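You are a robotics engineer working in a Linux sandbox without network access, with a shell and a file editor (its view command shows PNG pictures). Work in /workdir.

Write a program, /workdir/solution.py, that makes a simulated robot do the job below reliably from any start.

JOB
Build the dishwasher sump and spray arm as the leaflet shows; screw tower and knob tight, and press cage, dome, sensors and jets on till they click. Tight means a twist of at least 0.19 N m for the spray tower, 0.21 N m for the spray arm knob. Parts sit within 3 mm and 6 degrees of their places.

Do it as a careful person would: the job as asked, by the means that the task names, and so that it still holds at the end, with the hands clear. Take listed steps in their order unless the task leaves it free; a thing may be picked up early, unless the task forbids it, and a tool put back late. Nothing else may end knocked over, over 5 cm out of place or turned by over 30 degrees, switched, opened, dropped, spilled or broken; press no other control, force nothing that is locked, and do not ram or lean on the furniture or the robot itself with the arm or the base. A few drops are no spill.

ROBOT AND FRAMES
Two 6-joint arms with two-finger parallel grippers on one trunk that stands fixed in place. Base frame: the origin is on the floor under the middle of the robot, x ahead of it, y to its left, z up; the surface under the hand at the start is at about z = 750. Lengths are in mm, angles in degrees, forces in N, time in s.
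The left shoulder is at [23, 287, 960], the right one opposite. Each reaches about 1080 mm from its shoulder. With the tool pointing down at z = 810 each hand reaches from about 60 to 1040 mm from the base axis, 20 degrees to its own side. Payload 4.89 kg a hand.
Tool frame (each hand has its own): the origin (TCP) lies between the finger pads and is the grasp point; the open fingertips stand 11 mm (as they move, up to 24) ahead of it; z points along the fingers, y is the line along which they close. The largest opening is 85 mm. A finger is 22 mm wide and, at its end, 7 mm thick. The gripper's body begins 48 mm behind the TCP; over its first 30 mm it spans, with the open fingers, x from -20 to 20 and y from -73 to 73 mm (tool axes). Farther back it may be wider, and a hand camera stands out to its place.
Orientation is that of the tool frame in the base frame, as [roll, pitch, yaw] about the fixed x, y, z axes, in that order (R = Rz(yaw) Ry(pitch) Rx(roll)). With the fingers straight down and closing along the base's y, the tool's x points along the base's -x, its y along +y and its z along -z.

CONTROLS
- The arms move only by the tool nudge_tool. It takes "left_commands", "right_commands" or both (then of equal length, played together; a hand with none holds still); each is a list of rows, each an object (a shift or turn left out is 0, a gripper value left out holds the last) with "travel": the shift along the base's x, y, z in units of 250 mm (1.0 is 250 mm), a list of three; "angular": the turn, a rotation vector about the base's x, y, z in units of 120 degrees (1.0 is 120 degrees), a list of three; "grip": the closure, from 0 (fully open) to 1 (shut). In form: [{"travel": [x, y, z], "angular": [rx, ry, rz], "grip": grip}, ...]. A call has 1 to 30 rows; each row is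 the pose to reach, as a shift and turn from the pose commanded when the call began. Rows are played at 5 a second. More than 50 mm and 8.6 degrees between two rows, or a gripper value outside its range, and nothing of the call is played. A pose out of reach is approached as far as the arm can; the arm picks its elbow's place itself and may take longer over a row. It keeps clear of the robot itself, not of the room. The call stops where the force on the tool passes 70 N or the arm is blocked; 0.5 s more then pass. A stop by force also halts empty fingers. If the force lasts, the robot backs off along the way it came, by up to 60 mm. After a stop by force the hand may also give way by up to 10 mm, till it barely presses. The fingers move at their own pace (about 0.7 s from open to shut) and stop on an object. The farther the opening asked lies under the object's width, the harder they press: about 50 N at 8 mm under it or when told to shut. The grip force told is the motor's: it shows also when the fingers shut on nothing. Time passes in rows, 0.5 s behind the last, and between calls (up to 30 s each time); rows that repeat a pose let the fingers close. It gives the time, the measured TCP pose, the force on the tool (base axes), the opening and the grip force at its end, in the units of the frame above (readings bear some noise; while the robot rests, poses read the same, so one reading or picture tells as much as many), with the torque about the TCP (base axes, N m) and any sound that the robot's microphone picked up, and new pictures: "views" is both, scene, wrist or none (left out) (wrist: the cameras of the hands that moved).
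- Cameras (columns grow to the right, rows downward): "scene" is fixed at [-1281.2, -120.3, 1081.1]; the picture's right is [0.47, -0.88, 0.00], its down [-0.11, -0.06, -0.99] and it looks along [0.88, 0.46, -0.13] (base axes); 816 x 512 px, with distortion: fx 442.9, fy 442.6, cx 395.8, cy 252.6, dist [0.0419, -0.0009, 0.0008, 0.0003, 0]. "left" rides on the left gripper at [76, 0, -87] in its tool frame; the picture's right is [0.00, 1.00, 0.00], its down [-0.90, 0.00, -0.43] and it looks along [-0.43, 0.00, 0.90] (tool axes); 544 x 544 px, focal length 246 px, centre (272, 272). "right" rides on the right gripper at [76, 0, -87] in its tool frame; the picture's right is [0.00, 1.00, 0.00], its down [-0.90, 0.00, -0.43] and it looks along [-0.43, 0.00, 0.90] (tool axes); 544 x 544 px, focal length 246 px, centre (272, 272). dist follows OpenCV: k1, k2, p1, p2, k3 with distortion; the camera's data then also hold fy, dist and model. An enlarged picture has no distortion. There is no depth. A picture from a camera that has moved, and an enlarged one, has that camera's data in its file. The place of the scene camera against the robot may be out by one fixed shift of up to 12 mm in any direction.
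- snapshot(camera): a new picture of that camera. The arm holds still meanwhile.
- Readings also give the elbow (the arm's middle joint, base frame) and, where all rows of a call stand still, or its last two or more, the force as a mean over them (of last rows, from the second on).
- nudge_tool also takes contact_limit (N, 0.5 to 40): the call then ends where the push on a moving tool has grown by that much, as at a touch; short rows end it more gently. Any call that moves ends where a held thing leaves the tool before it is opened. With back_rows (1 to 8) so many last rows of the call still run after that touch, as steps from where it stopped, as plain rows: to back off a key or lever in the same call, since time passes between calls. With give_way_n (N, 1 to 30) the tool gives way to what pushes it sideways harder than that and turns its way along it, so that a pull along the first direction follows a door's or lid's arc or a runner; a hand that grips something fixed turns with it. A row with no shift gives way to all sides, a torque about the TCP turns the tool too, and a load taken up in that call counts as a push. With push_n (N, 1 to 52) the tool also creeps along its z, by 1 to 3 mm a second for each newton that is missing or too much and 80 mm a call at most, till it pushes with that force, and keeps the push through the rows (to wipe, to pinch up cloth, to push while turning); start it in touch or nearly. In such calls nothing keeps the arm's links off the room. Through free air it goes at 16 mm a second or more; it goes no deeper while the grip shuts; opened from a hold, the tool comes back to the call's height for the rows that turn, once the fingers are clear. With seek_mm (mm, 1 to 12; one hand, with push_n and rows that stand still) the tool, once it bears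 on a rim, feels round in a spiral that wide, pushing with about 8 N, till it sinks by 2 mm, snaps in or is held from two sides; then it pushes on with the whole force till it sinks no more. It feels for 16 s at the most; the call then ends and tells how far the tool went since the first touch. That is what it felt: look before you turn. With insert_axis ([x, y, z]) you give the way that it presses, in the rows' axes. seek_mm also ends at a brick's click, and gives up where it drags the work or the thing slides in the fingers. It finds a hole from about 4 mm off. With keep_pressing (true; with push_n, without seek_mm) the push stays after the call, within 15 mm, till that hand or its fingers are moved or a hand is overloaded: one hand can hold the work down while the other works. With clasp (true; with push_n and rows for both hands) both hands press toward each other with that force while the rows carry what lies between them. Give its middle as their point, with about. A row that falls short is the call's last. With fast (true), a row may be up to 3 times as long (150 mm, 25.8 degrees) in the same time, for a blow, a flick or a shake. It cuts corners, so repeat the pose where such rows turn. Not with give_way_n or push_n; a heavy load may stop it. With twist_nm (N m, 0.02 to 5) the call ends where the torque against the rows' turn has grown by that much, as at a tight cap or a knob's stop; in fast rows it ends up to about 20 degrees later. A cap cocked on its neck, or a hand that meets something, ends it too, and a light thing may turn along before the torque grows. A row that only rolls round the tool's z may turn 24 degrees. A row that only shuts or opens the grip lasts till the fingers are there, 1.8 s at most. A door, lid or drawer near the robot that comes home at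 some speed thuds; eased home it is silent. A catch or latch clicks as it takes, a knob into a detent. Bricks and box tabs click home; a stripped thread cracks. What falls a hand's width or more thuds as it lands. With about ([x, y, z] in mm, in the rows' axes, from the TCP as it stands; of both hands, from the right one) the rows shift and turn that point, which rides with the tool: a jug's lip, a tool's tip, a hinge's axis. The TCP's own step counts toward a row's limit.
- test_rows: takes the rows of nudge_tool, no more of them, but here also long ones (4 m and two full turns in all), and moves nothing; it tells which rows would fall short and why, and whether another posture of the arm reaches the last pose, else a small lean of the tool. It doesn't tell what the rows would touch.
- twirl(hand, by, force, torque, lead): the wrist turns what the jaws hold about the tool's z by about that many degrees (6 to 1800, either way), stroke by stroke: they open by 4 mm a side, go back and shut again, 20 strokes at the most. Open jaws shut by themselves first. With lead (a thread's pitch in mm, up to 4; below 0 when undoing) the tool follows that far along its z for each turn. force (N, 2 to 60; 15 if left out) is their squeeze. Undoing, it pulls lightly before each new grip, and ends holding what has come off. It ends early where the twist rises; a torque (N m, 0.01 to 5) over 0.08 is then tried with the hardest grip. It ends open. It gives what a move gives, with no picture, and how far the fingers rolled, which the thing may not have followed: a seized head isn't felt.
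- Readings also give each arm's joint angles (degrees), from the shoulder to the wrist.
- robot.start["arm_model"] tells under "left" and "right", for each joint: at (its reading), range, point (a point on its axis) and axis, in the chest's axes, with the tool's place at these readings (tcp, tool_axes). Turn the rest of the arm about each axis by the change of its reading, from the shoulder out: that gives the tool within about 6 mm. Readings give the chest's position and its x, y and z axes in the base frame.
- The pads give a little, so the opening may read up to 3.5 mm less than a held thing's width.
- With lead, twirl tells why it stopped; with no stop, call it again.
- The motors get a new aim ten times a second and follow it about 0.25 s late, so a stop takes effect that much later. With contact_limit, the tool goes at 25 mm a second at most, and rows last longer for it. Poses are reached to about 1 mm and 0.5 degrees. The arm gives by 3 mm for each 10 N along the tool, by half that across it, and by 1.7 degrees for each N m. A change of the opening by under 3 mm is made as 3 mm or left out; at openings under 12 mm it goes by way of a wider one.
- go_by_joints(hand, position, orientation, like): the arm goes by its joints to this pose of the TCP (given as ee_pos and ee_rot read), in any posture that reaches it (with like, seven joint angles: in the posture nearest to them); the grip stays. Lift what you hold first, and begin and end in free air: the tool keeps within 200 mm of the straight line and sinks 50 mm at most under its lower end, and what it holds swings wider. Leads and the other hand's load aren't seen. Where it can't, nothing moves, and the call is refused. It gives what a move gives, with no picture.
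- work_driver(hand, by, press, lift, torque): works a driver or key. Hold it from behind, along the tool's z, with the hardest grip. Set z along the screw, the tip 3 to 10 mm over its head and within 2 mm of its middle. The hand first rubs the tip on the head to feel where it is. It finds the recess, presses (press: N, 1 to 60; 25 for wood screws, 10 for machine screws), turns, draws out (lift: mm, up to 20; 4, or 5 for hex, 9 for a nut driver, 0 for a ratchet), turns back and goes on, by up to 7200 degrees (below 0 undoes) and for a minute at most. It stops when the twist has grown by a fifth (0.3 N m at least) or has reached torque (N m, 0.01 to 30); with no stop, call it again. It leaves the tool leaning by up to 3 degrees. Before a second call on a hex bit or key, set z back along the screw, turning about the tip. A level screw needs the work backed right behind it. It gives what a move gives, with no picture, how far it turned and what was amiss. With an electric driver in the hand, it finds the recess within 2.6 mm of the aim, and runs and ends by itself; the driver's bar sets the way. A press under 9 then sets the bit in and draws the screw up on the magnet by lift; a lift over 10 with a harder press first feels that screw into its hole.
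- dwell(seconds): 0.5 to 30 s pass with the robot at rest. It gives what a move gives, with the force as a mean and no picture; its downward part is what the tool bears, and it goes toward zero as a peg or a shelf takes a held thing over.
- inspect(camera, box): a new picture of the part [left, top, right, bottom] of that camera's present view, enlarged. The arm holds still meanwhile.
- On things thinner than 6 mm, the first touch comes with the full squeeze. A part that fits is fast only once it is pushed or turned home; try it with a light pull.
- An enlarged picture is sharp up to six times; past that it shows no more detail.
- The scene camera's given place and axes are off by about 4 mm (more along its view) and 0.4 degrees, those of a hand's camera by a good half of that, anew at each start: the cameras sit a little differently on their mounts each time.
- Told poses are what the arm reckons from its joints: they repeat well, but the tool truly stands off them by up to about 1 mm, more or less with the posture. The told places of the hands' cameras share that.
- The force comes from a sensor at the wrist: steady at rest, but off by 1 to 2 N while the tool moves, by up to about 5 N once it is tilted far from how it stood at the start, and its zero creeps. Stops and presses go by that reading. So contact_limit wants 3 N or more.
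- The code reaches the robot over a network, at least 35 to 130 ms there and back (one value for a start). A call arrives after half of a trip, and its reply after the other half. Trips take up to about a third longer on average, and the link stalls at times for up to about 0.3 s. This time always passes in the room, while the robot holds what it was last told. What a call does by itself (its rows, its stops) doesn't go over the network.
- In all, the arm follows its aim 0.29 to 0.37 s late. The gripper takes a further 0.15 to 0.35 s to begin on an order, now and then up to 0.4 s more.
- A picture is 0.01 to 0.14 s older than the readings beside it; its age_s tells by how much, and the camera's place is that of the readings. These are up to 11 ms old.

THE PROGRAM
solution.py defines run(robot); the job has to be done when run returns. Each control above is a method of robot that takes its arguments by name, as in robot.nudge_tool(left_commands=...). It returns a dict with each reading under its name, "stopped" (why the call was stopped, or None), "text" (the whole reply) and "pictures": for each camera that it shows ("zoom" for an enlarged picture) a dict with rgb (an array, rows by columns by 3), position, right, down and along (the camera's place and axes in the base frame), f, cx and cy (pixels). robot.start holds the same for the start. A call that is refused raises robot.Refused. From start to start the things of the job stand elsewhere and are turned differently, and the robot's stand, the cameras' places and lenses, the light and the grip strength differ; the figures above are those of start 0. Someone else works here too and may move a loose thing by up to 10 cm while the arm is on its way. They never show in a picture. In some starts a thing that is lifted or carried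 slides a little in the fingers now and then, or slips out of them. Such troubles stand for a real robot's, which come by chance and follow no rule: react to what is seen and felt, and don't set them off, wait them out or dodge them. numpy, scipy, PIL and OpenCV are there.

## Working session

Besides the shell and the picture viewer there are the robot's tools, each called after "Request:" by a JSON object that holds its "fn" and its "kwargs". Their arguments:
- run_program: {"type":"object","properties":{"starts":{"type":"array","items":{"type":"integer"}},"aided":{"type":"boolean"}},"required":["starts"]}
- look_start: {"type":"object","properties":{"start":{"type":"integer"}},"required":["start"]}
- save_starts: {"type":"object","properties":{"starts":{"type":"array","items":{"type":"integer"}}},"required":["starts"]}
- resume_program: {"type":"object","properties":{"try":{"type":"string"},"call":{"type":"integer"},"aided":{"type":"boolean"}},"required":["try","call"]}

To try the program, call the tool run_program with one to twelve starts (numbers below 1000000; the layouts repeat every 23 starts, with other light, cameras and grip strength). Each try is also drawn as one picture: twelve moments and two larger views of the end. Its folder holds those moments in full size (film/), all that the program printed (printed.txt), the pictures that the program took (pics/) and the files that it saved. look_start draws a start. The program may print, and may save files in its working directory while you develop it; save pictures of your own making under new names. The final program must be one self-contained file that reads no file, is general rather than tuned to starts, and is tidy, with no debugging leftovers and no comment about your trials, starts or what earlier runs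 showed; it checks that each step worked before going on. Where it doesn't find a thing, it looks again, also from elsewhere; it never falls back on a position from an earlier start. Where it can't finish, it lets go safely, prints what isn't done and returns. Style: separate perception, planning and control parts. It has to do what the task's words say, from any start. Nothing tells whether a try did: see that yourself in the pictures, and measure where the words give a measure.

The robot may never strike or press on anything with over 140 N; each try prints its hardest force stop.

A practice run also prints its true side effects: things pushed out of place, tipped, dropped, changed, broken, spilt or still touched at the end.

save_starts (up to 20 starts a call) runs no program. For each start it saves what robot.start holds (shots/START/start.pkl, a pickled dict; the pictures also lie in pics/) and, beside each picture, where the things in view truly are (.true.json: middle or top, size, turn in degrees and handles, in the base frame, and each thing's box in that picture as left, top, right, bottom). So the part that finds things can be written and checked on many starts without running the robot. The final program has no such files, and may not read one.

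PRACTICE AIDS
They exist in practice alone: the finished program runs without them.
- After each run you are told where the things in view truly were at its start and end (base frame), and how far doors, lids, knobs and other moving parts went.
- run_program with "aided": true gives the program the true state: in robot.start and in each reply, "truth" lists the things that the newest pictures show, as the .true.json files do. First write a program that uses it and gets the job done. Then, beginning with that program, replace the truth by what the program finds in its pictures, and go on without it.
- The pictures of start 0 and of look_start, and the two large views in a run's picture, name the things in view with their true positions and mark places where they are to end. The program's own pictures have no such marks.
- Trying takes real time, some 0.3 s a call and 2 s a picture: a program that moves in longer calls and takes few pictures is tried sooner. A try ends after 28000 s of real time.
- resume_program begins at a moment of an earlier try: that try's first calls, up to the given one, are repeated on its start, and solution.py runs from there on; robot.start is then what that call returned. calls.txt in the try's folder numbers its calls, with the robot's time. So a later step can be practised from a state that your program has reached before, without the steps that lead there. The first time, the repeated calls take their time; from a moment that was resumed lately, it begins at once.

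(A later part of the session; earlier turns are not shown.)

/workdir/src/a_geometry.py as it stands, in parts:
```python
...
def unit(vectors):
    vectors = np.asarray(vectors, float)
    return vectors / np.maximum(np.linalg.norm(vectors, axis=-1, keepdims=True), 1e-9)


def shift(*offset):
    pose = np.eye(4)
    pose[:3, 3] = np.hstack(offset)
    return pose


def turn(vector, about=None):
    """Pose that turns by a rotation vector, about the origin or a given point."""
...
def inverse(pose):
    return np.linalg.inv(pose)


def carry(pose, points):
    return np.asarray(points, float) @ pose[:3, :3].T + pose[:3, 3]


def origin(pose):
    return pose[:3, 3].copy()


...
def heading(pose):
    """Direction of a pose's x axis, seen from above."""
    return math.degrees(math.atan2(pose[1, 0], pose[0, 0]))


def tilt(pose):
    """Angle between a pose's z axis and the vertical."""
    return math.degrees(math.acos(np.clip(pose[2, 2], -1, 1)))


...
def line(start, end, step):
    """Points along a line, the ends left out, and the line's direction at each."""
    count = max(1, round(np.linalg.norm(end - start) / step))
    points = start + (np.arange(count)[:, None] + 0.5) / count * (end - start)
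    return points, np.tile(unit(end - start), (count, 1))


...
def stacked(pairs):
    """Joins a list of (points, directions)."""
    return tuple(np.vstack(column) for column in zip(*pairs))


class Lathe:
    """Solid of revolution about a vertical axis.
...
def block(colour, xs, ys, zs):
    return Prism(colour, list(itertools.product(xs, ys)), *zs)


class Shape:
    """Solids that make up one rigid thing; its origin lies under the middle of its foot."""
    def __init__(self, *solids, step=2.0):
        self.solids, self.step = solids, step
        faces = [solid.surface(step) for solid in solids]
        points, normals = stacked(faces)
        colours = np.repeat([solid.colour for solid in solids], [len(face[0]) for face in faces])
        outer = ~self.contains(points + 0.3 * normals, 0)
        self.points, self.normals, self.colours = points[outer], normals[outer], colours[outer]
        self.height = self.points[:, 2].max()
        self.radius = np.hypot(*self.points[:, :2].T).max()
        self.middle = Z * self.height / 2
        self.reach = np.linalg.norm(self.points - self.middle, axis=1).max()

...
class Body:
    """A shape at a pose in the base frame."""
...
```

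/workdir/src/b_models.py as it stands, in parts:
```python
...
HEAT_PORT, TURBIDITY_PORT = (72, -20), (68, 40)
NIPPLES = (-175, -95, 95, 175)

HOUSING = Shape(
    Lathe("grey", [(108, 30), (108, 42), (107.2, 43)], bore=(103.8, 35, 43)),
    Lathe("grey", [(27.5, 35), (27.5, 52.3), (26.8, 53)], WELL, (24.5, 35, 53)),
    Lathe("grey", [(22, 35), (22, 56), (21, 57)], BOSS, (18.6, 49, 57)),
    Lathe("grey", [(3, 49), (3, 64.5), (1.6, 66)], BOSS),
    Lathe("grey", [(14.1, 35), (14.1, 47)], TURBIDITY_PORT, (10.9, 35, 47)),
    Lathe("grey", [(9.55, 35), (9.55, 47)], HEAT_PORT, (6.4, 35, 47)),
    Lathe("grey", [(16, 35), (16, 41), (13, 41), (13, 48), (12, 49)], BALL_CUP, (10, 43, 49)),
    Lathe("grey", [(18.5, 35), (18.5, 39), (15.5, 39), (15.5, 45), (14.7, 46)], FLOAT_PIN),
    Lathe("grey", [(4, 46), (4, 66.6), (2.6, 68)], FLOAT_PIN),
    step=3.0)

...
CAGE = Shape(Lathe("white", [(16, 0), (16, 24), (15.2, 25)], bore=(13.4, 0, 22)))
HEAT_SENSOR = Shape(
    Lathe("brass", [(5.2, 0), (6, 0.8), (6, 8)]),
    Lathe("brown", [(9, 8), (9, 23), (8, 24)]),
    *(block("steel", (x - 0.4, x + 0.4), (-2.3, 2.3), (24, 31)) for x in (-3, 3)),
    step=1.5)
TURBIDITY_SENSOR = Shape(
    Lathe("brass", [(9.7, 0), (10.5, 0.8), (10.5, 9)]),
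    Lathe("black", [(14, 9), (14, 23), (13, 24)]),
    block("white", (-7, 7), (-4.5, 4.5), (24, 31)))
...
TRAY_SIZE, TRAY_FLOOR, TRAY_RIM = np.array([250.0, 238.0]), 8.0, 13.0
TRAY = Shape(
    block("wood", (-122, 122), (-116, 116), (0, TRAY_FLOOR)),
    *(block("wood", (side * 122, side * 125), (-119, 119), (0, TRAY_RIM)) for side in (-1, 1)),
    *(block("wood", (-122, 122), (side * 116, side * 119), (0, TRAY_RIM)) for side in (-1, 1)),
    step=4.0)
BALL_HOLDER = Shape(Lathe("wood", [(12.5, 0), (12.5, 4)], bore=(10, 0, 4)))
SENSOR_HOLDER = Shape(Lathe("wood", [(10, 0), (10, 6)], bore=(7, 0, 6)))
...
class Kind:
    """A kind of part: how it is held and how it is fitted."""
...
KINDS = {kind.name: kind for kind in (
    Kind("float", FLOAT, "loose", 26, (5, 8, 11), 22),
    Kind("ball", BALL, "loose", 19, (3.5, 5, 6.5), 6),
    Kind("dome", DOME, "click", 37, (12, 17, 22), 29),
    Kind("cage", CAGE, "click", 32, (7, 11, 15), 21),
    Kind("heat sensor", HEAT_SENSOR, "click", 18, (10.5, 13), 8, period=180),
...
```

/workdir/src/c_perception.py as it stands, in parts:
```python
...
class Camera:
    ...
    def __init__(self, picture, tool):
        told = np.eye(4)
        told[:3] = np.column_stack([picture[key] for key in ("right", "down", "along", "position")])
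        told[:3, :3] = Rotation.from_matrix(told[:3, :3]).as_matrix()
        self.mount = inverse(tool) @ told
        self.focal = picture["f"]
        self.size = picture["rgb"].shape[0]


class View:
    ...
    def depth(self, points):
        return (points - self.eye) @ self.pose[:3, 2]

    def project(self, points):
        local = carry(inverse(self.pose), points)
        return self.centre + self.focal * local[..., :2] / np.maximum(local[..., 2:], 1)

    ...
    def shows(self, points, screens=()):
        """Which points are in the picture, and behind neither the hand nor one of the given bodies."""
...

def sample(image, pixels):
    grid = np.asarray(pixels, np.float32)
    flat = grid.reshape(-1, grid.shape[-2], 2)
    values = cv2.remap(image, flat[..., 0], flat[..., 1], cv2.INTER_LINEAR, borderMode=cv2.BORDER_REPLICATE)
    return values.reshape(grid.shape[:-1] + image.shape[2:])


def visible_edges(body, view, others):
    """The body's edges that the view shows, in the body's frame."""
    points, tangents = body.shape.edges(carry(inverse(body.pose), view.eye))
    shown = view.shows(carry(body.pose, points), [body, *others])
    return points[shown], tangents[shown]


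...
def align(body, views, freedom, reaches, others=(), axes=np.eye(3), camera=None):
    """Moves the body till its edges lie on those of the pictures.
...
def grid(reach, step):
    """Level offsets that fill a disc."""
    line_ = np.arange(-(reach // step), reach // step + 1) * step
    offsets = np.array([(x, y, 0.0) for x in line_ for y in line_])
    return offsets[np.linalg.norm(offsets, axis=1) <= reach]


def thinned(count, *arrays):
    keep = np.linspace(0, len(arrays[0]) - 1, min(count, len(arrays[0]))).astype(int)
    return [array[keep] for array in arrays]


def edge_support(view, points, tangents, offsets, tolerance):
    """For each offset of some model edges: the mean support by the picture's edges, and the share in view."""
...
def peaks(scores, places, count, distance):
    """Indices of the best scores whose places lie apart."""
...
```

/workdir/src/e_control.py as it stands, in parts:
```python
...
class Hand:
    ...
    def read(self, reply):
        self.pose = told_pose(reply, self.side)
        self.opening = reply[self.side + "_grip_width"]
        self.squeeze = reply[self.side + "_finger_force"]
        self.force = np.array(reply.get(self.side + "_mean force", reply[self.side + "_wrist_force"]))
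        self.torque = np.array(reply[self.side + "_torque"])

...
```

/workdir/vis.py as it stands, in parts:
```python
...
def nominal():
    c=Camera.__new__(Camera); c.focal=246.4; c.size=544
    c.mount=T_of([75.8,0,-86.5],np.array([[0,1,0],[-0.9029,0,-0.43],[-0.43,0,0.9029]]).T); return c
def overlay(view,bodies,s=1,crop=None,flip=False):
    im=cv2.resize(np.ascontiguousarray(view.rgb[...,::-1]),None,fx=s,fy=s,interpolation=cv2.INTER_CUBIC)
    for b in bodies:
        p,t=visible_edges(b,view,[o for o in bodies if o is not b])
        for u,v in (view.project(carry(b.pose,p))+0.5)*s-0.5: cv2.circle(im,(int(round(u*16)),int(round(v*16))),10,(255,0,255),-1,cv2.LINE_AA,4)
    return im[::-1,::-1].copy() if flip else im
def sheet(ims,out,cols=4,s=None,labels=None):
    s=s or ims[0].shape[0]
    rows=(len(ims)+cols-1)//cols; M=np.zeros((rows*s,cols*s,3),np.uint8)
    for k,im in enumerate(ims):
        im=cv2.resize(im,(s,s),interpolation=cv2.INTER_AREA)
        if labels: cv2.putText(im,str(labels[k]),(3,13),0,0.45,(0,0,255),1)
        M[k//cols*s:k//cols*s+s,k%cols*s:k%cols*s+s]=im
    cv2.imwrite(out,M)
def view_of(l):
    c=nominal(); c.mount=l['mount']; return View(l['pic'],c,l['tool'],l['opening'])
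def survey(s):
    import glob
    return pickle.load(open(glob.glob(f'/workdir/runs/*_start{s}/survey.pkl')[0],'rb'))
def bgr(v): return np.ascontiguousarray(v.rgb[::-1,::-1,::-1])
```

```bash
cd /workdir; ls runs/019_start112/film runs/019_start112/pics | head -40; grep -n "" runs/019_start112/calls.txt | sed -n 17,32p | cut -c1-200; python3 -c "
import json
print([ (t['name'],t['centre'],t['size'],t['yaw'],t['tilt']) for t in json.load(open('shots/20/pics/000_right.true.json'))['things'] if 'jet' not in t['name']][:2])
from vis import *
D=survey(112); ims=[bgr(view_of(l)) for l in D['log'] if l['tag'] in('wide','traywide') and l['side']=='right']
D=survey(104); ims+=[bgr(view_of(l)) for l in D['log'] if l['tag'] in('wide',) and l['side']=='right']
sheet(ims,'tmp/a.png',3,544)"
```

```text
runs/019_start112/film:
00_0s.png
01_7s.png
02_15s.png
03_21s.png
04_30s.png
05_36s.png
06_49s.png
07_57s.png
08_64s.png
09_72s.png
10_78s.png
11_79s.png

runs/019_start112/pics:
000_left.json
000_left.png
000_right.json
000_right.png
000_scene.json
000_scene.png
004_zoom.json
004_zoom.png
006_zoom.json
006_zoom.png
009_zoom.json
009_zoom.png
011_zoom.json
011_zoom.png
012_right.json
012_right.png
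015_zoom.json
015_zoom.png
016_right.json
016_right.png
017_zoom.json
017_zoom.png
018_zoom.json
018_zoom.png
019_zoom.json
17:17 21.7 s inspect
18:18 24.0 s nudge_tool
19:19 25.7 s nudge_tool
20:20 30.3 s nudge_tool
21:21 31.8 s nudge_tool
22:22 33.5 s nudge_tool
23:23 35.2 s nudge_tool
24:24 36.3 s nudge_tool
25:25 43.2 s nudge_tool
26:26 44.9 s nudge_tool
27:27 45.9 s nudge_tool
28:28 49.2 s nudge_tool
29:29 52.7 s nudge_tool
30:30 52.8 s inspect
31:31 56.7 s nudge_tool
32:32 56.8 s inspect
[('sump housing', [614.0, 48.0, 784.0], [216.0, 216.0, 68.0], -135.0, 0), ('check ball', [830.0, 348.0, 767.0], [19.0, 19.0, 19.0], -49.0, 0)]
```

View /workdir/tmp/a.png

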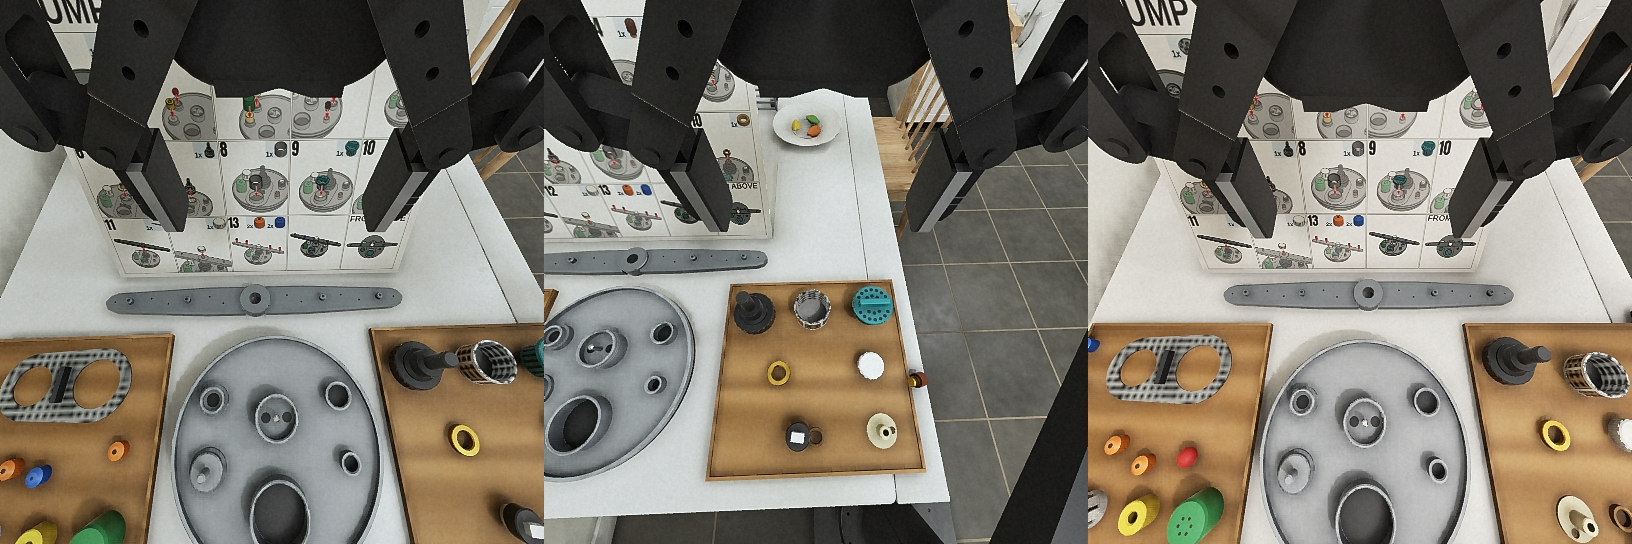

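```bash
cd /workdir
python3 - <<'E'
import re
p='src/b_models.py'; s=open(p).read()
s=s.replace('''NIPPLES = (-175, -95, 95, 175)
''','''NIPPLES = (-175, -95, 95, 175)

# Colours against the housing's grey: log red/green, log blue/green, their spread, range of log brightness.
PALETTE = {
    "black": (0.03, -0.04, 0.14, -2.5, -0.75), "blue": (-0.39, 0.5, 0.2, -1.0, 0.1),
    "brass": (0.3, -0.85, 0.2, -1.2, 0.1), "brown": (0.42, -0.22, 0.1, -1.3, -0.3),
    "cream": (0.07, -0.2, 0.08, -0.3, 0.6), "gold": (0.27, -0.87, 0.17, -1.0, 0.1),
    "green": (-0.5, -0.44, 0.17, -1.2, 0.0), "grey": (-0.01, 0.0, 0.08, -0.8, 0.15),
    "mesh": (0.05, -0.07, 0.13, -1.2, 0.1), "orange": (0.65, -0.72, 0.17, -0.9, 0.1),
    "red": (1.15, -0.13, 0.25, -1.3, -0.2), "steel": (0.03, -0.03, 0.15, -1.0, 0.6),
    "teal": (-0.62, 0.02, 0.18, -1.3, -0.1), "white": (0.04, -0.04, 0.1, -0.1, 0.8),
    "wood": (0.29, -0.43, 0.1, -1.0, 0.1), "yellow": (0.14, -0.92, 0.18, -0.7, 0.3)}
''')
open(p,'w').write(s)
p='src/a_geometry.py'; s=open(p).read()
s=s.replace('''        self.height = self.points[:, 2].max()
''','''        self.colour = max(sorted(set(self.colours)), key=list(self.colours).count)
        self.height = self.points[:, 2].max()
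''')
open(p,'w').write(s)
p='src/c_perception.py'; s=open(p).read()
s=s.replace('''        self.size = picture["rgb"].shape[0]
''','''        self.size = picture["rgb"].shape[0]
        self.grey = np.full(3, 0.55)
''')
s=s.replace('''

def sample(image''','''
    def likeness(self, colour):
        """Per pixel, from 0 to 1: how well it suits a colour of the palette, and better than wood does."""
        if colour not in self.maps:
            logs = np.log(self.smooth / np.float32(self.camera.grey) + 0.06)
            red, blue, light = logs[..., 0] - logs[..., 1], logs[..., 2] - logs[..., 1], logs.mean(axis=2)
            own, wood = (
                np.exp(-0.5 * (((red - r) ** 2 + (blue - b) ** 2) / spread ** 2
                               + (light - np.clip(light, dark, bright)) ** 2 / 0.2 ** 2))
                for r, b, spread, dark, bright in (PALETTE[colour], PALETTE["wood"]))
            self.maps[colour] = own / (own + (colour != "wood") * wood + 0.05)
        return self.maps[colour]


def sample(image''')
s+='''

def visible_faces(body, view, others):
    """Points of the body's surface that face the camera, and their colours."""
    points, normals, colours = thinned(600, body.shape.points, body.shape.normals, body.shape.colours)
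    points = carry(body.pose, points)
    shown = (normals @ body.pose[:3, :3].T * unit(view.eye - points)).sum(axis=1) > 0.35
    shown[shown] = view.shows(points[shown], [body, *others])
    return points[shown], colours[shown]


def colour_support(view, points, colours, offsets):
    """For each offset of some coloured points: how well the picture's colours suit them."""
    pixels = view.project(offsets[:, None] + points)
    return sum(sample(view.likeness(colour), pixels[:, colours == colour]).sum(axis=1)
               for colour in set(colours)) / len(points)


def match(body, view, others=(), offsets=np.zeros((1, 3)), tolerance=0.6, within=math.inf, count=400):
    """From 0 to 1, for each offset: how well the view shows the body there, by its edges and colours.

    Only what lies `within` that distance of its axis counts.
    """
    edges, tangents = visible_edges(body, view, others)
    near = np.hypot(*edges[:, :2].T) < within
    edges, tangents = thinned(count, edges[near], tangents[near])
    faces, colours = visible_faces(body, view, others)
    near = np.hypot(*carry(inverse(body.pose), faces)[:, :2].T) < within
    faces, colours = thinned(count // 2, faces[near], colours[near])
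    if len(edges) < 20 or len(faces) < 8:
        return np.zeros(len(offsets))
    support, _ = edge_support(view, carry(body.pose, edges), tangents @ body.pose[:3, :3].T, offsets, tolerance)
    return support * np.minimum(colour_support(view, faces, colours, offsets) / 0.7, 1)


def rest_poses(shape, tilts):
    """Poses of a shape on a level top, with its middle over the origin, for given tilts."""
    poses = []
    for angle in tilts:
        pose = turn(Y * angle) @ shift(-shape.middle)
        pose = shift(-Z * carry(pose, shape.points)[:, 2].min()) @ pose
        yaws = range(0, 360, 10) if shape.radius > 45 else range(0, 360, 15) if angle % 180 else (0,)
        poses += [turn(Z * yaw) @ pose for yaw in yaws]
    return poses


def orient(body, views, period, others=()):
    """Turns a body about its own axis to where it suits the views best."""
    step = min(8, 150 / body.shape.radius)
    poses = [body.pose @ turn(Z * angle) for angle in np.arange(-period / 2, period / 2, step)]
    body.pose = max(poses, key=lambda pose: sum(
        match(Body(body.shape, pose), view, others, tolerance=step * body.shape.radius / 130)[0] for view in views))


def spot(kind, view, places, tilts, others=(), count=1):
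    """Seeks parts of a kind at some places of support. Gives pairs (score, body), the best first."""
    shape = kind.shape
    blur = 0.4 * min(shape.radius, 30) * view.focal / float(np.median(view.depth(places)))
    small = cv2.resize(view.likeness(shape.colour) * view.clear, None, fx=0.25, fy=0.25, interpolation=cv2.INTER_AREA)
    middles = places + Z * min(shape.height / 2, shape.radius)
    tint = sample(cv2.GaussianBlur(small, (0, 0), blur / 4), (view.project(middles)[:, None] - 1.5) / 4)[:, 0]
    places = places[(tint > 0.15) & view.shows(middles)]
    tiles = np.unique(places[:, :2] // 120, axis=0, return_inverse=True)[1].ravel()
    trials = []
    for tile, pose in itertools.product(np.unique(tiles), rest_poses(shape, tilts)):
        inside = places[tiles == tile]
        centre = inside[np.linalg.norm(inside - inside.mean(axis=0), axis=1).argmin()]
        scores = match(Body(shape, shift(centre) @ pose), view, (), inside - centre, 1.3, 45, 90)
        trials += [(scores[index], shift(inside[index]) @ pose) for index in peaks(scores, inside, count, 15)]
    if not trials:
        return []
    scores, poses = map(np.array, zip(*trials))
    found = []
    for index in peaks(scores, carry_all(poses, shape.middle), count + 2, shape.radius / 2 + 6):
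        body = Body(shape, poses[index])
        slant = 5 if 0 < tilt(body.pose) < 179 else 0
        if kind.period:
            align(body, [view], (3, 3, 0, 0, 0, 5), (3, 2, 1.5), others)
            orient(body, [view], kind.period, others)
        align(body, [view], (3, 3, 0, slant, slant, 5), (3, 2, 1.5, 1.5, 1, 1), others)
        found.append((match(body, view, others)[0], body))
    return sorted(found, key=lambda pair: -pair[0])


def carry_all(poses, point):
    return poses[:, :3, :3] @ point + poses[:, :3, 3]


def find_tray(view, table, centre, yaw):
    """The tray near a place, from its colour and then its edges; None if there is none."""
    offsets = grid(230, 3)
    pixels = view.project(centre + offsets + Z * 10)
    wooden = (sample(view.likeness("wood"), pixels[:, None])[:, 0] > 0.6) & view.shows(centre + offsets + Z * 10)
    if wooden.sum() < 2500:
        return None
    body = Body(TRAY, shift(*np.median(centre + offsets[wooden], axis=0)[:2], table))
    rim = stacked([solid.edges(None, 8) for solid in TRAY.solids[1:]])
    points, tangents = (column[rim[0][:, 2] == TRAY_RIM] for column in rim)
    nearby = grid(36, 2.5)
    trials = [(pose, edge_support(view, carry(pose, points), tangents @ pose[:3, :3].T, nearby, 2)[0])
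              for pose in (body.pose @ turn(Z * (yaw + angle)) for angle in range(-30, 31, 2))]
    pose, support = max(trials, key=lambda trial: trial[1].max())
    body.pose = shift(nearby[support.argmax()]) @ pose
    align(body, [view], (3, 3, 0, 0, 0, 2), (3, 2, 1.5, 1.5, 1, 1))
    return body
'''
open(p,'w').write(s)
p='vis.py'; s=open(p).read()
s=s.replace("c.size=544\n","c.size=544; c.grey=np.full(3,.55)\n")
s=s.replace("c.mount=l['mount']; return","c.mount=l['mount']; c.grey=l.get('grey',c.grey); return")
s=s.replace('''    return pickle.load(open(glob.glob(f'/workdir/runs/*_start{s}/survey.pkl')[0],'rb'))
''','''    D=pickle.load(open(glob.glob(f'/workdir/runs/*_start{s}/survey.pkl')[0],'rb'))
    for side in('left','right'):
        H=Body(HOUSING,D['H'][side]); cols=[]
        for l in D['log']:
            if l['side']==side and l['tag']=='cal':
                v=view_of(l); P,_=visible_faces(H,v,()); cols.append(np.median(sample(v.smooth,v.project(P)[None])[0],0))
        for l in D['log']:
            if l['side']==side: l['grey']=np.median(cols,0)
    return D
def views(D,tag,side): return [view_of(l) for l in D['log'] if l['tag']==tag and l['side']==side]
NAMES={'overfill float':'float','check ball':'ball','float dome':'dome','ball cage':'cage','heat sensor':'heat sensor','turbidity sensor':'turbidity sensor','sump screen':'screen','diverter disc':'diverter disc','spray tower':'tower','fine filter':'fine filter','coarse filter':'coarse filter','arm bearing ring':'bearing ring','lower spray arm':'spray arm','spray arm knob':'knob','blue spray jet':'blue jet','orange spray jet':'orange jet'}
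''')
open(p,'w').write(s)
E
cat > t11.py <<'E'
from vis import *
import time
ims=[]
for s in range(92,115):
    D=survey(s); o=[]
    for side,sg in(('left',-1),('right',1)):
        v=views(D,'tray',side)[0]; H=D['H'][side]; t0=time.time()
        T=find_tray(v,750,carry(H,(sg*260,0,0)),heading(H)); P=inverse(H)@T.pose
        shape=BALL_HOLDER if sg<0 else SENSOR_HOLDER
        off=grid(110,1.5); b=Body(shape,T.pose@shift(0,0,8)); c=np.array([-91,-78,0] if sg<0 else [-26,-79,0]); off=grid(30,1)+c
        sc=match(Body(shape,b.pose@shift(c)),v,(),(off-c)@T.pose[:3,:3].T,.7)
        o.append(f'{origin(P)[:2].round()} {heading(P):.1f} m{match(T,v,tolerance=1)[0]:.2f} ring {off[sc.argmax()][:2]} {sc.max():.2f} t{time.time()-t0:.1f}')
    print(s,*o)
E
python3 t11.py
```

```text
92 [-263.    1.] 0.4 m0.85 ring [-91. -78.] 0.89 t0.7 [257.   5.] 0.3 m0.81 ring [ -1. -82.] 0.77 t0.6
93 [-262.   -1.] -12.0 m0.79 ring [-90. -77.] 0.93 t0.6 [259.   1.] -0.6 m0.83 ring [  0. -82.] 0.81 t0.6
94 [-266.    3.] 2.6 m0.80 ring [-90. -77.] 0.90 t0.7 [254.  27.] 2.6 m0.84 ring [ -1. -86.] 0.57 t0.6
95 [-255.   11.] -0.5 m0.82 ring [-91. -78.] 0.92 t0.6 [263.   6.] -0.6 m0.86 ring [  2. -82.] 0.83 t0.6
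96 [-257.    8.] -1.0 m0.85 ring [-91. -78.] 0.92 t0.6 [264.  -2.] -1.2 m0.84 ring [ -1. -83.] 0.75 t0.6
97 [-252.    8.] -0.3 m0.81 ring [-91. -78.] 0.93 t0.6 [269.   8.] 0.2 m0.83 ring [ -1. -82.] 0.76 t0.6
98 [-266.   -4.] 1.9 m0.83 ring [-91. -78.] 0.93 t0.6 [250.  26.] 2.1 m0.71 ring [  3. -84.] 0.70 t0.6
99 [-259.   28.] -2.0 m0.83 ring [-94. -78.] 0.90 t0.6 [257.   9.] -2.1 m0.82 ring [  1. -82.] 0.74 t0.6
100 [-259.    1.] 0.1 m0.83 ring [-93. -78.] 0.91 t0.6 [256.   0.] -0.0 m0.86 ring [  2. -82.] 0.77 t0.6
101 [-265.   -2.] 11.9 m0.81 ring [-94. -77.] 0.93 t0.6 [252.  -2.] -0.3 m0.80 ring [ -1. -88.] 0.53 t0.6
102 [-257.    6.] -3.1 m0.87 ring [-90. -78.] 0.93 t0.6 [261. -25.] -3.4 m0.75 ring [  2. -82.] 0.77 t0.6
103 [-255.  -20.] 2.4 m0.83 ring [-90. -81.] 0.81 t0.6 [262.   6.] 3.9 m0.76 ring [ -1. -82.] 0.77 t0.6
104 [-253.   17.] -0.2 m0.88 ring [-93. -78.] 0.93 t0.6 [266.  14.] -0.2 m0.74 ring [ -1. -82.] 0.80 t0.7
105 [-266.   -9.] 1.6 m0.85 ring [-92. -78.] 0.87 t0.7 [251.  -2.] 0.9 m0.85 ring [  2. -82.] 0.74 t0.6
106 [-259.   27.] -2.0 m0.87 ring [-90. -78.] 0.94 t0.7 [262.  10.] -1.9 m0.84 ring [ -1. -82.] 0.74 t0.6
107 [-260.   -1.] -0.0 m0.89 ring [-93. -78.] 0.61 t0.7 [257.  -0.] 0.0 m0.86 ring [  2. -82.] 0.75 t0.7
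108 [-260.   10.] -1.1 m0.88 ring [-92. -78.] 0.91 t0.7 [258.  -8.] -2.4 m0.78 ring [ -2. -82.] 0.74 t0.6
109 [-253.   18.] -2.6 m0.85 ring [-94. -77.] 0.65 t0.6 [262.  -6.] -2.7 m0.83 ring [  1. -83.] 0.68 t0.6
110 [-250.   -0.] -0.1 m0.89 ring [-93. -78.] 0.93 t0.6 [258.  -5.] -2.2 m0.85 ring [  1. -82.] 0.74 t0.6
111 [-260.   -1.] -0.1 m0.90 ring [-93. -78.] 0.69 t0.6 [258.  -0.] -0.0 m0.85 ring [  0. -82.] 0.81 t0.6
112 [-259.   -0.] 0.0 m0.88 ring [-93. -78.] 0.92 t0.6 [258.   0.] -0.0 m0.85 ring [  0. -82.] 0.51 t0.7
113 [-257.   26.] -0.5 m0.87 ring [-93. -78.] 0.93 t0.6 [263.  22.] -0.5 m0.83 ring [ -3. -82.] 0.63 t0.7
114 [-258.   13.] -0.6 m0.85 ring [-90. -78.] 0.91 t0.7 [252.   2.] 1.1 m0.77 ring [  0. -86.] 0.63 t0.7
```

```bash
cd /workdir; cat > t12.py <<'E'
from vis import *
import time,sys
from collections import defaultdict
LEFT=['screen','dome','cage','float','ball','orange jet','blue jet']; RIGHT=['tower','coarse filter','fine filter','diverter disc','knob','bearing ring','turbidity sensor','heat sensor']
def job(s):
    D=survey(s); out=[]; ims=[]
    for side,sg,names in(('left',-1,LEFT),('right',1,RIGHT)):
        v=views(D,'tray',side)[0]; H=D['H'][side]
        T=find_tray(v,750,carry(H,(sg*260,0,0)),heading(H))
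        P=carry(H,grid(300,2.5)+(sg*260,0,0)); P[:,2]=750; loc=carry(inverse(T.pose),P); h=carry(inverse(H),P)
        P[(abs(loc[:,:2])<(122,116)).all(1),2]=758
        P=P[(abs(h[:,1])<190)&(abs(h[:,0])<420)&(np.hypot(*h[:,:2].T)>110)]; B=[]
        for n in names:
            t0=time.time(); k=KINDS[n]; c=2 if 'jet' in n else 1
            f=spot(k,v,P,(0,),count=c); f2=spot(k,v,P,(90,110,180),count=1) if n in('heat sensor','tower') else []
            tr=[np.array(t['centre']) for t in D['truth'] if NAMES.get(t['name'])==n]
            err=min([np.linalg.norm((b.middle-p)[:2]) for p in tr for _,b in sorted(f+f2,key=lambda p:-p[0])[:c]],default=-1)
            out.append((n,s,[round(float(x[0]),2) for x in f[:c+1]],[(round(float(x[0]),2),round(tilt(x[1].pose))) for x in f2[:2]],round(float(err),1),time.time()-t0))
            for _,b in sorted(f+f2,key=lambda p:-p[0])[:c]:
                B.append(b); P=P[np.linalg.norm((P-b.middle)[:,:2],axis=1)>min(b.shape.radius,40)+3]
        ims.append(overlay(v,B,1,flip=True))
    cv2.imwrite(f'tmp/d{s}.png',np.hstack(ims))
    return out
if __name__=='__main__':
    from multiprocessing import Pool
    cv2.setNumThreads(0)
    R=sum(Pool(2).map(job,range(92,115)),[])
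    for n in LEFT+RIGHT:
        r=[x for x in R if x[0]==n]; c=2 if 'jet' in n else 1
        best=np.array([x[2][c-1] if len(x[2])>=c else 0 for x in r]); sec=np.array([x[2][c] if len(x[2])>c else 0 for x in r])
        print(f'{n:17s} t{np.mean([x[5] for x in r]):.1f} true',np.percentile(best,[0,10,50]),'false',np.percentile(sec,[50,90,100]),'err',np.median([x[4] for x in r]),[(x[1],x[2],x[4]) for x in r if (x[4]>3 or len(x[2])<c or x[2][c-1]<.5) and n!='heat sensor'])
    for x in R:
        if x[0]=='heat sensor' or (x[0]=='tower' and x[1] in(103,92)): print(x[:5])
E
export OMP_NUM_THREADS=1 OPENBLAS_NUM_THREADS=1; time python3 t12.py
```

```text
screen            t15.1 true [0.29 0.3  0.35] false [0.25 0.3  0.36] err 8.0 [(92, [0.32, 0.3], 6.4), (95, [0.34, 0.21], 9.4), (96, [0.3, 0.24], 9.1), (98, [0.35, 0.25], 8.0), (99, [0.36, 0.29], 7.7), (101, [0.34, 0.28], 9.1), (104, [0.34, 0.29], 8.8), (106, [0.33, 0.25], 9.1), (107, [0.29, 0.25], 8.9), (109, [0.3, 0.25], 8.4), (111, [0.35, 0.3], 9.4), (112, [0.33, 0.23], 9.1), (113, [0.33, 0.26], 9.2), (114, [0.37, 0.28], 9.7)]
dome              t0.0 true [0.88 0.91 0.93] false [0.   0.01 0.07] err 0.6 []
cage              t0.2 true [0.93 0.94 0.96] false [0.34 0.48 0.49] err 0.6 []
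float             t0.0 true [0.92 0.93 0.95] false [0.11 0.2  0.34] err 0.4 []
ball              t0.0 true [0.71 0.71 0.72] false [0.   0.   0.16] err 0.6 []
orange jet        t0.0 true [0.56 0.68 0.83] false [0.02 0.1  0.19] err -1.0 []
blue jet          t0.0 true [0.71 0.75 0.84] false [0.   0.08 0.09] err 0.6 []
tower             t4.9 true [0.2  0.56 0.61] false [0.2  0.26 0.31] err 0.9 [(98, [0.59, 0.13], 4.4), (103, [0.2, 0.15], 1.3)]
coarse filter     t0.2 true [0.78 0.79 0.81] false [0.   0.12 0.16] err 0.8 [(98, [0.78, 0.03], 5.9)]
fine filter       t0.2 true [0.55 0.58 0.61] false [0.26 0.32 0.34] err 0.9 [(98, [0.55, 0.27], 3.9)]
diverter disc     t0.8 true [0.71 0.73 0.78] false [0.3  0.41 0.43] err 0.7 []
knob              t0.2 true [0.68 0.87 0.89] false [0.42 0.45 0.47] err 0.8 []
bearing ring      t0.0 true [0.95 0.96 0.97] false [0.02 0.08 0.13] err 0.5 []
turbidity sensor  t0.3 true [0.75 0.81 0.84] false [0.3  0.35 0.4 ] err 0.7 []
heat sensor       t0.8 true [0.04 0.14 0.23] false [0.04 0.11 0.11] err 3.2 []
('tower', 92, [0.65, 0.12], [(0.43, 110), (0.33, 180)], 1.1)
('heat sensor', 92, [0.19, 0.11], [(0.57, 180), (0.09, 180)], 5.4)
('heat sensor', 93, [0.27, 0.06], [(0.29, 180), (0.08, 180)], 7.2)
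('heat sensor', 94, [0.67, 0.05], [(0.33, 180), (0.08, 91)], 0.9)
('heat sensor', 95, [0.14, 0.11], [(0.38, 92), (0.12, 113)], 2.9)
('heat sensor', 96, [0.07, 0.06], [(0.08, 180), (0.08, 111)], 81.6)
('heat sensor', 97, [0.23], [(0.46, 92), (0.03, 91)], 2.8)
('heat sensor', 98, [0.26, 0.04], [(0.39, 91), (0.07, 92)], 3.9)
('heat sensor', 99, [0.15, 0.11], [(0.25, 90), (0.09, 180)], 3.5)
('heat sensor', 100, [0.39, 0.08], [(0.38, 111), (0.08, 180)], 5.6)
('heat sensor', 101, [0.64, 0.04], [(0.35, 180), (0.12, 92)], 0.3)
('heat sensor', 102, [0.04], [(0.03, 90), (0.03, 109)], 136.2)
('tower', 103, [0.2, 0.15], [(0.54, 111), (0.21, 88)], 1.3)
('heat sensor', 103, [0.18, 0.07], [(0.34, 110), (0.12, 180)], 2.3)
('heat sensor', 104, [0.15, 0.1], [(0.39, 91), (0.09, 180)], 3.7)
('heat sensor', 105, [0.32, 0.04], [(0.31, 110), (0.06, 180)], 1.5)
('heat sensor', 106, [0.31, 0.01], [(0.3, 92), (0.07, 91)], 9.6)
('heat sensor', 107, [0.23], [(0.24, 109), (0.11, 109)], 2.5)
('heat sensor', 108, [0.14, 0.03], [(0.37, 91), (0.18, 108)], 3.2)
('heat sensor', 109, [0.2, 0.08], [(0.47, 110), (0.23, 89)], 2.7)
('heat sensor', 110, [0.33, 0.0], [(0.45, 113), (0.04, 110)], 3.4)
('heat sensor', 111, [0.33, -0.02], [(0.23, 111), (0.02, 110)], 8.3)
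('heat sensor', 112, [0.19, 0.1], [(0.56, 114), (0.08, 92)], -1.0)
('heat sensor', 113, [0.2, -0.0], [(0.23, 108), (0.02, 92)], 2.4)
('heat sensor', 114, [0.63, -0.01], [(0.42, 180), (0.02, 91)], 0.7)
real	4m55.452s
user	9m17.367s
sys	0m0.883s
```

```bash
cd /workdir; python3 -c "
from vis import *
a=[cv2.imread(f'tmp/d{s}.png') for s in (105,111)]
D=survey(105); ims=[]
for s in (105,106,107,111,113,104,110,109):
    D=survey(s); ims+=[bgr(v) for v in views(D,'close','right')[:1]]
top=np.hstack([cv2.resize(i[130:-130,130:-130],(272,272)) for i in ims])
cv2.imwrite('tmp/a.png',cv2.resize(np.vstack([np.hstack(a),top]),None,fx=.85,fy=.85,interpolation=cv2.INTER_AREA))"
```

```text
(no output)
```

View /workdir/tmp/a.png

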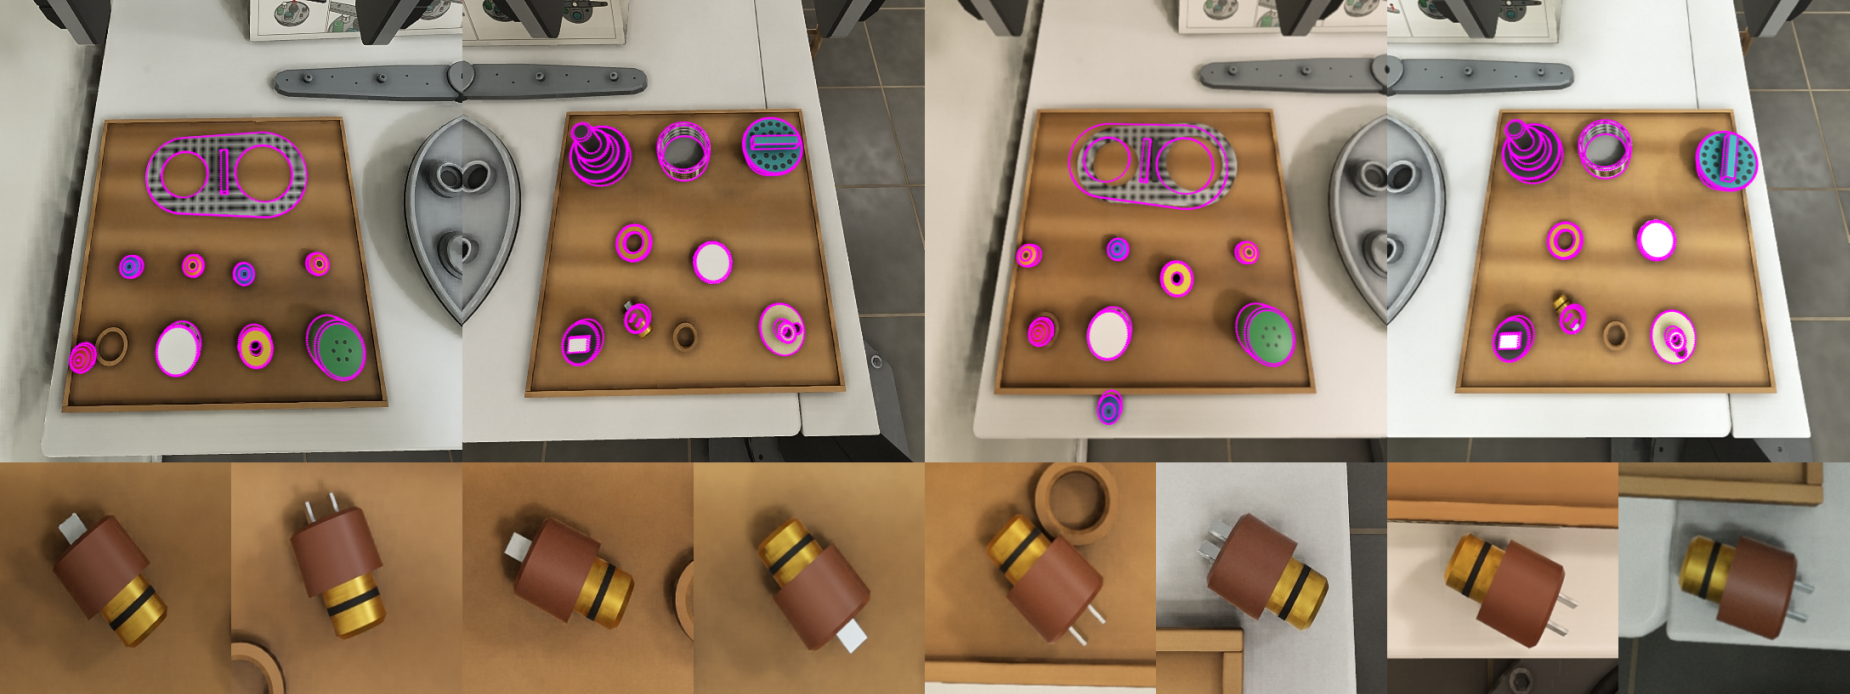

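```bash
cd /workdir; cat > t13.py <<'E'
from vis import *
S=Shape(Lathe("brass", [(5, 0), (6, 1), (6, 4.3)]),Lathe("black", [(6.2, 4.3), (6.2, 6.5)]),Lathe("brass", [(6, 6.5), (6, 11)]),
    Lathe("brown", [(9, 11), (9, 23), (8, 24)]),
    *(block("steel", (x - 0.4, x + 0.4), (-2.3, 2.3), (24, 30)) for x in (-3, 3)),step=1.5)
k=Kind('h',S,'',1,(1,),1,period=180)
ims=[]
for s in (104,105,106,107,109,111):
    D=survey(s); V=views(D,'close','right'); t=[t for t in D['truth'] if t['name']=='heat sensor'][0]
    P=grid(8,1.5)+(*t['centre'][:2],758 if t['centre'][2]>763 else 750)
    f=spot(k,V[0],P,(90,)); b=f[0][1]
    align(b,V,(3,3,3,5,5,5),(3,2,2,1.5,1,1,.7,.5,.5)); orient(b,V,180); align(b,V,(3,3,3,5,5,5),(1,1,.7,.5,.5))
    print(s,[round(match(b,v)[0],2) for v in V],tilt(b.pose),carry(b.pose,(0,0,12)),t['centre'],t['foot_top_z'])
    v=V[0]; a=b.pose[:3,2]; n=unit(np.cross(a,v.eye-b.middle))
    g=np.dstack(np.meshgrid(np.arange(-13,13,.1),np.arange(34,-4,-.1))); Q=origin(b.pose)+g[...,:1]*n+g[...,1:]*a
    im=sample(v.rgb,v.project(Q))[...,::-1].copy()
    for z in range(0,33,2): cv2.line(im,(0,340-10*z),(25 if z%10==0 else 10,340-10*z),(0,0,255),1)
    for z in (0,10,20,24): cv2.line(im,(0,340-10*z),(260,340-10*z),(255,255,0),1)
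    ims.append(np.vstack([im,cv2.resize(overlay(V[1],[b])[130:-130,130:-130],(260,260))]))
cv2.imwrite('tmp/a.png',np.hstack(ims))
E
python3 t13.py
```

```text
104 [np.float64(0.42), np.float64(0.66)] 92.82236290110498 [ 394.7  -354.83  758.64] [395.0, -355.0, 759.0] [746.0, 771.0]
105 [np.float64(0.37), np.float64(0.55)] 90.26479559597946 [407.89  12.73 765.61] [409.0, 12.0, 767.0] [758.0, 776.0]
106 [np.float64(0.21), np.float64(0.03)] 93.23130808286372 [415.88 -72.15 767.63] [410.0, -74.0, 767.0] [756.0, 777.0]
107 [np.float64(0.44), np.float64(0.59)] 90.45762718845438 [434.81  49.16 766.28] [435.0, 49.0, 767.0] [758.0, 776.0]
109 [np.float64(0.2), np.float64(0.29)] 98.19441740687057 [ 328.84 -188.44  760.27] [331.0, -183.0, 759.0] [748.0, 769.0]
111 [np.float64(0.44), np.float64(0.58)] 89.411787006628 [414.61 -59.3  765.56] [415.0, -59.0, 767.0] [758.0, 776.0]
```

View /workdir/tmp/a.png

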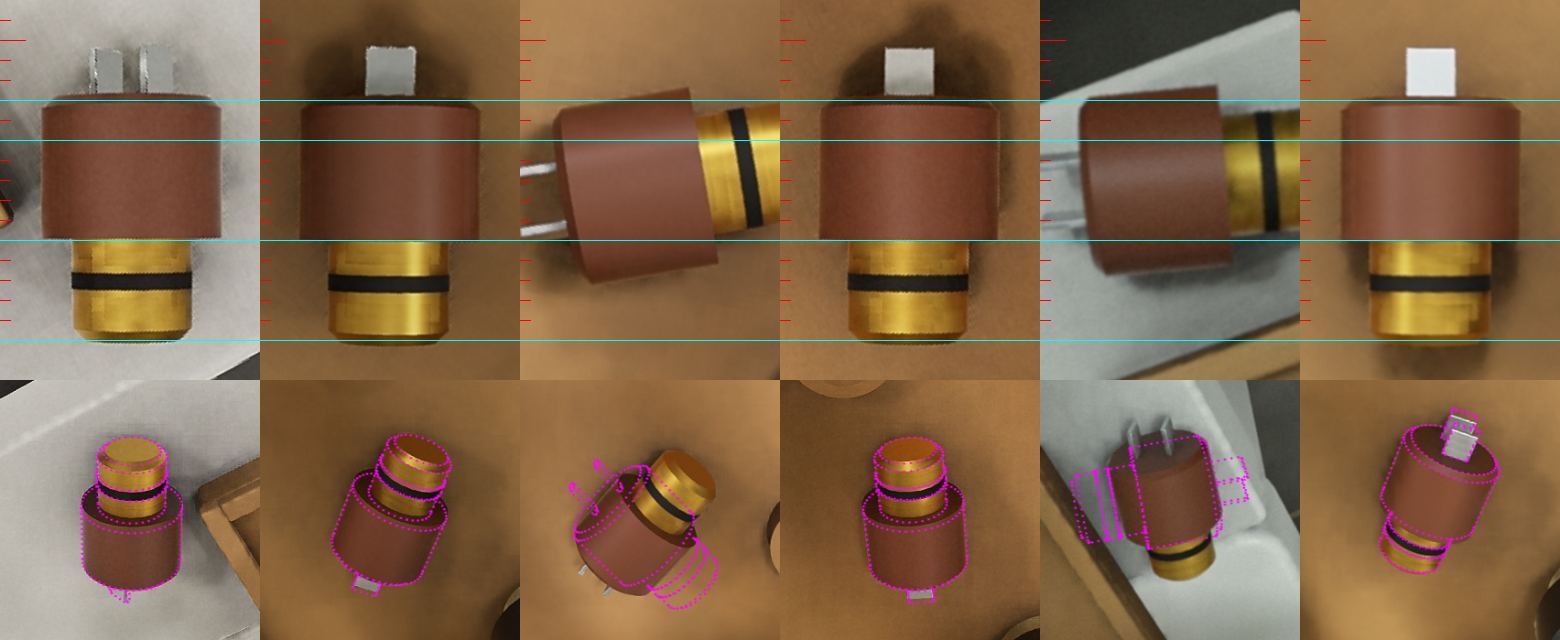

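```bash
cd /workdir; python3 - <<'E'
p='src/b_models.py'; s=open(p).read()
a=s.index('HEAT_SENSOR = Shape('); b=s.index('TURBIDITY_SENSOR =')
s=s[:a]+'''HEAT_SENSOR = Shape(
    Lathe("brass", [(5, 0), (6, 1), (6, 4.8)]),
    Lathe("black", [(6, 4.8), (6, 6.6)]),
    Lathe("brass", [(6, 6.6), (6, 10)]),
    Lathe("brown", [(9, 10), (9, 23), (8, 24)]),
    *(block("steel", (x - 0.4, x + 0.4), (-2.4, 2.4), (24, 29)) for x in (-3, 3)),
    step=1.5)
'''+s[b:]
open(p,'w').write(s)
E
cat > t14.py <<'E'
from vis import *
import c_perception as cp
def terms(b,v,tol=.6):
    e,t=visible_edges(b,v,()); f,c=visible_faces(b,v,()); z=np.zeros((1,3))
    return round(float(edge_support(v,carry(b.pose,e),t@b.pose[:3,:3].T,z,tol)[0][0]),2),{str(k):round(float(colour_support(v,f[c==k],c[c==k],z)[0]),2) for k in set(c)}
if __name__=='__main__':
  for s in (104,105,107,111):
    D=survey(s)
    for t in D['truth']:
        n=NAMES.get(t['name'])
        if n not in('screen','tower','fine filter','ball','diverter disc','spray arm'): continue
        b=Body(KINDS[n].shape,shift(*t['centre'][:2],758 if t['foot_top_z'][0]>753 else 750)@turn(Z*t['yaw']))
        v=views(D,'wide' if n=='spray arm' else 'tray','left' if n in('screen','ball') else 'right')[0]; align(b,[v],(2,2,0,0,0,2),(2,1,1)); print(s,n,terms(b,v),terms(b,v,1.3)[0],terms(b,v,2.5)[0])
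    if s==105:
        ims=[]
  for s in (104,105,107,111):
    D=survey(s); V=views(D,'close','right'); t=[t for t in D['truth'] if t['name']=='heat sensor'][0]
    P=grid(8,1.5)+(*t['centre'][:2],758 if t['centre'][2]>763 else 750)
    b=spot(KINDS['heat sensor'],V[0],P,(90,))[0][1]; align(b,V,(3,3,3,5,5,5),(3,2,2,1.5,1,1,.7,.5,.5)); orient(b,V,180)
    for v in V+views(D,'tray','right'): print(s,terms(b,v,.3),terms(b,v,.6)[0],terms(b,v,1.3)[0])
E
python3 t14.py
```

```text
104 ball (0.8, {'red': 0.93}) 0.82 0.83
104 screen (0.8, {'black': 0.95, 'mesh': 0.95}) 0.8 0.82
104 diverter disc (0.87, {'cream': 0.93}) 0.81 0.74
104 fine filter (0.64, {'mesh': 0.95}) 0.64 0.79
104 spray arm (0.67, {'grey': 0.95}) 0.66 0.67
104 tower (0.63, {'black': 0.95}) 0.64 0.6
105 ball (0.72, {'red': 0.95}) 0.75 0.78
105 screen (0.78, {'black': 0.95, 'mesh': 0.94}) 0.77 0.83
105 diverter disc (0.78, {'cream': 0.92}) 0.72 0.47
105 fine filter (0.6, {'mesh': 0.95}) 0.6 0.75
105 spray arm (0.65, {'grey': 0.95}) 0.64 0.63
105 tower (0.61, {'black': 0.94}) 0.63 0.6
107 ball (0.76, {'red': 0.95}) 0.78 0.84
107 screen (0.77, {'black': 0.95, 'mesh': 0.94}) 0.76 0.81
107 diverter disc (0.79, {'cream': 0.93}) 0.71 0.53
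107 fine filter (0.61, {'mesh': 0.95}) 0.61 0.73
107 spray arm (0.63, {'grey': 0.95}) 0.62 0.64
107 tower (0.6, {'black': 0.94}) 0.63 0.61
111 ball (0.75, {'red': 0.95}) 0.79 0.84
111 screen (0.76, {'black': 0.95, 'mesh': 0.94}) 0.76 0.8
111 diverter disc (0.78, {'cream': 0.93}) 0.71 0.55
111 fine filter (0.63, {'mesh': 0.95}) 0.65 0.79
111 spray arm (0.64, {'grey': 0.95}) 0.62 0.64
111 tower (0.62, {'black': 0.95}) 0.64 0.62
104 (0.36, {'black': 0.06, 'brown': 0.83, 'steel': 0.22, 'brass': 0.0}) 0.41 0.43
104 (0.38, {'black': 0.01, 'brown': 0.61, 'steel': 0.02, 'brass': 0.01}) 0.41 0.41
104 (0.31, {'black': 0.62, 'brown': 0.71, 'steel': 0.03, 'brass': 0.0}) 0.31 0.32
105 (0.69, {'black': 0.95, 'brown': 0.7, 'steel': 0.95, 'brass': 0.91}) 0.66 0.45
105 (0.73, {'black': 0.95, 'brown': 0.51, 'steel': 0.95, 'brass': 0.82}) 0.65 0.51
105 (0.45, {'black': 0.0, 'brown': 0.7, 'steel': 0.95, 'brass': 0.9}) 0.41 0.15
107 (0.69, {'black': 0.95, 'brown': 0.67, 'steel': 0.95, 'brass': 0.9}) 0.65 0.4
107 (0.78, {'black': 0.95, 'brown': 0.5, 'steel': 0.95, 'brass': 0.83}) 0.7 0.56
107 (0.43, {'black': 0.0, 'brown': 0.66, 'steel': 0.95, 'brass': 0.91}) 0.4 0.24
111 (0.69, {'black': 0.95, 'brown': 0.76, 'steel': 0.95, 'brass': 0.92}) 0.63 0.36
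111 (0.75, {'black': 0.94, 'brown': 0.69, 'steel': 0.92, 'brass': 0.92}) 0.68 0.5
111 (0.35, {'black': 0.0, 'brown': 0.74, 'steel': 0.95, 'brass': 0.91}) 0.3 0.11
```

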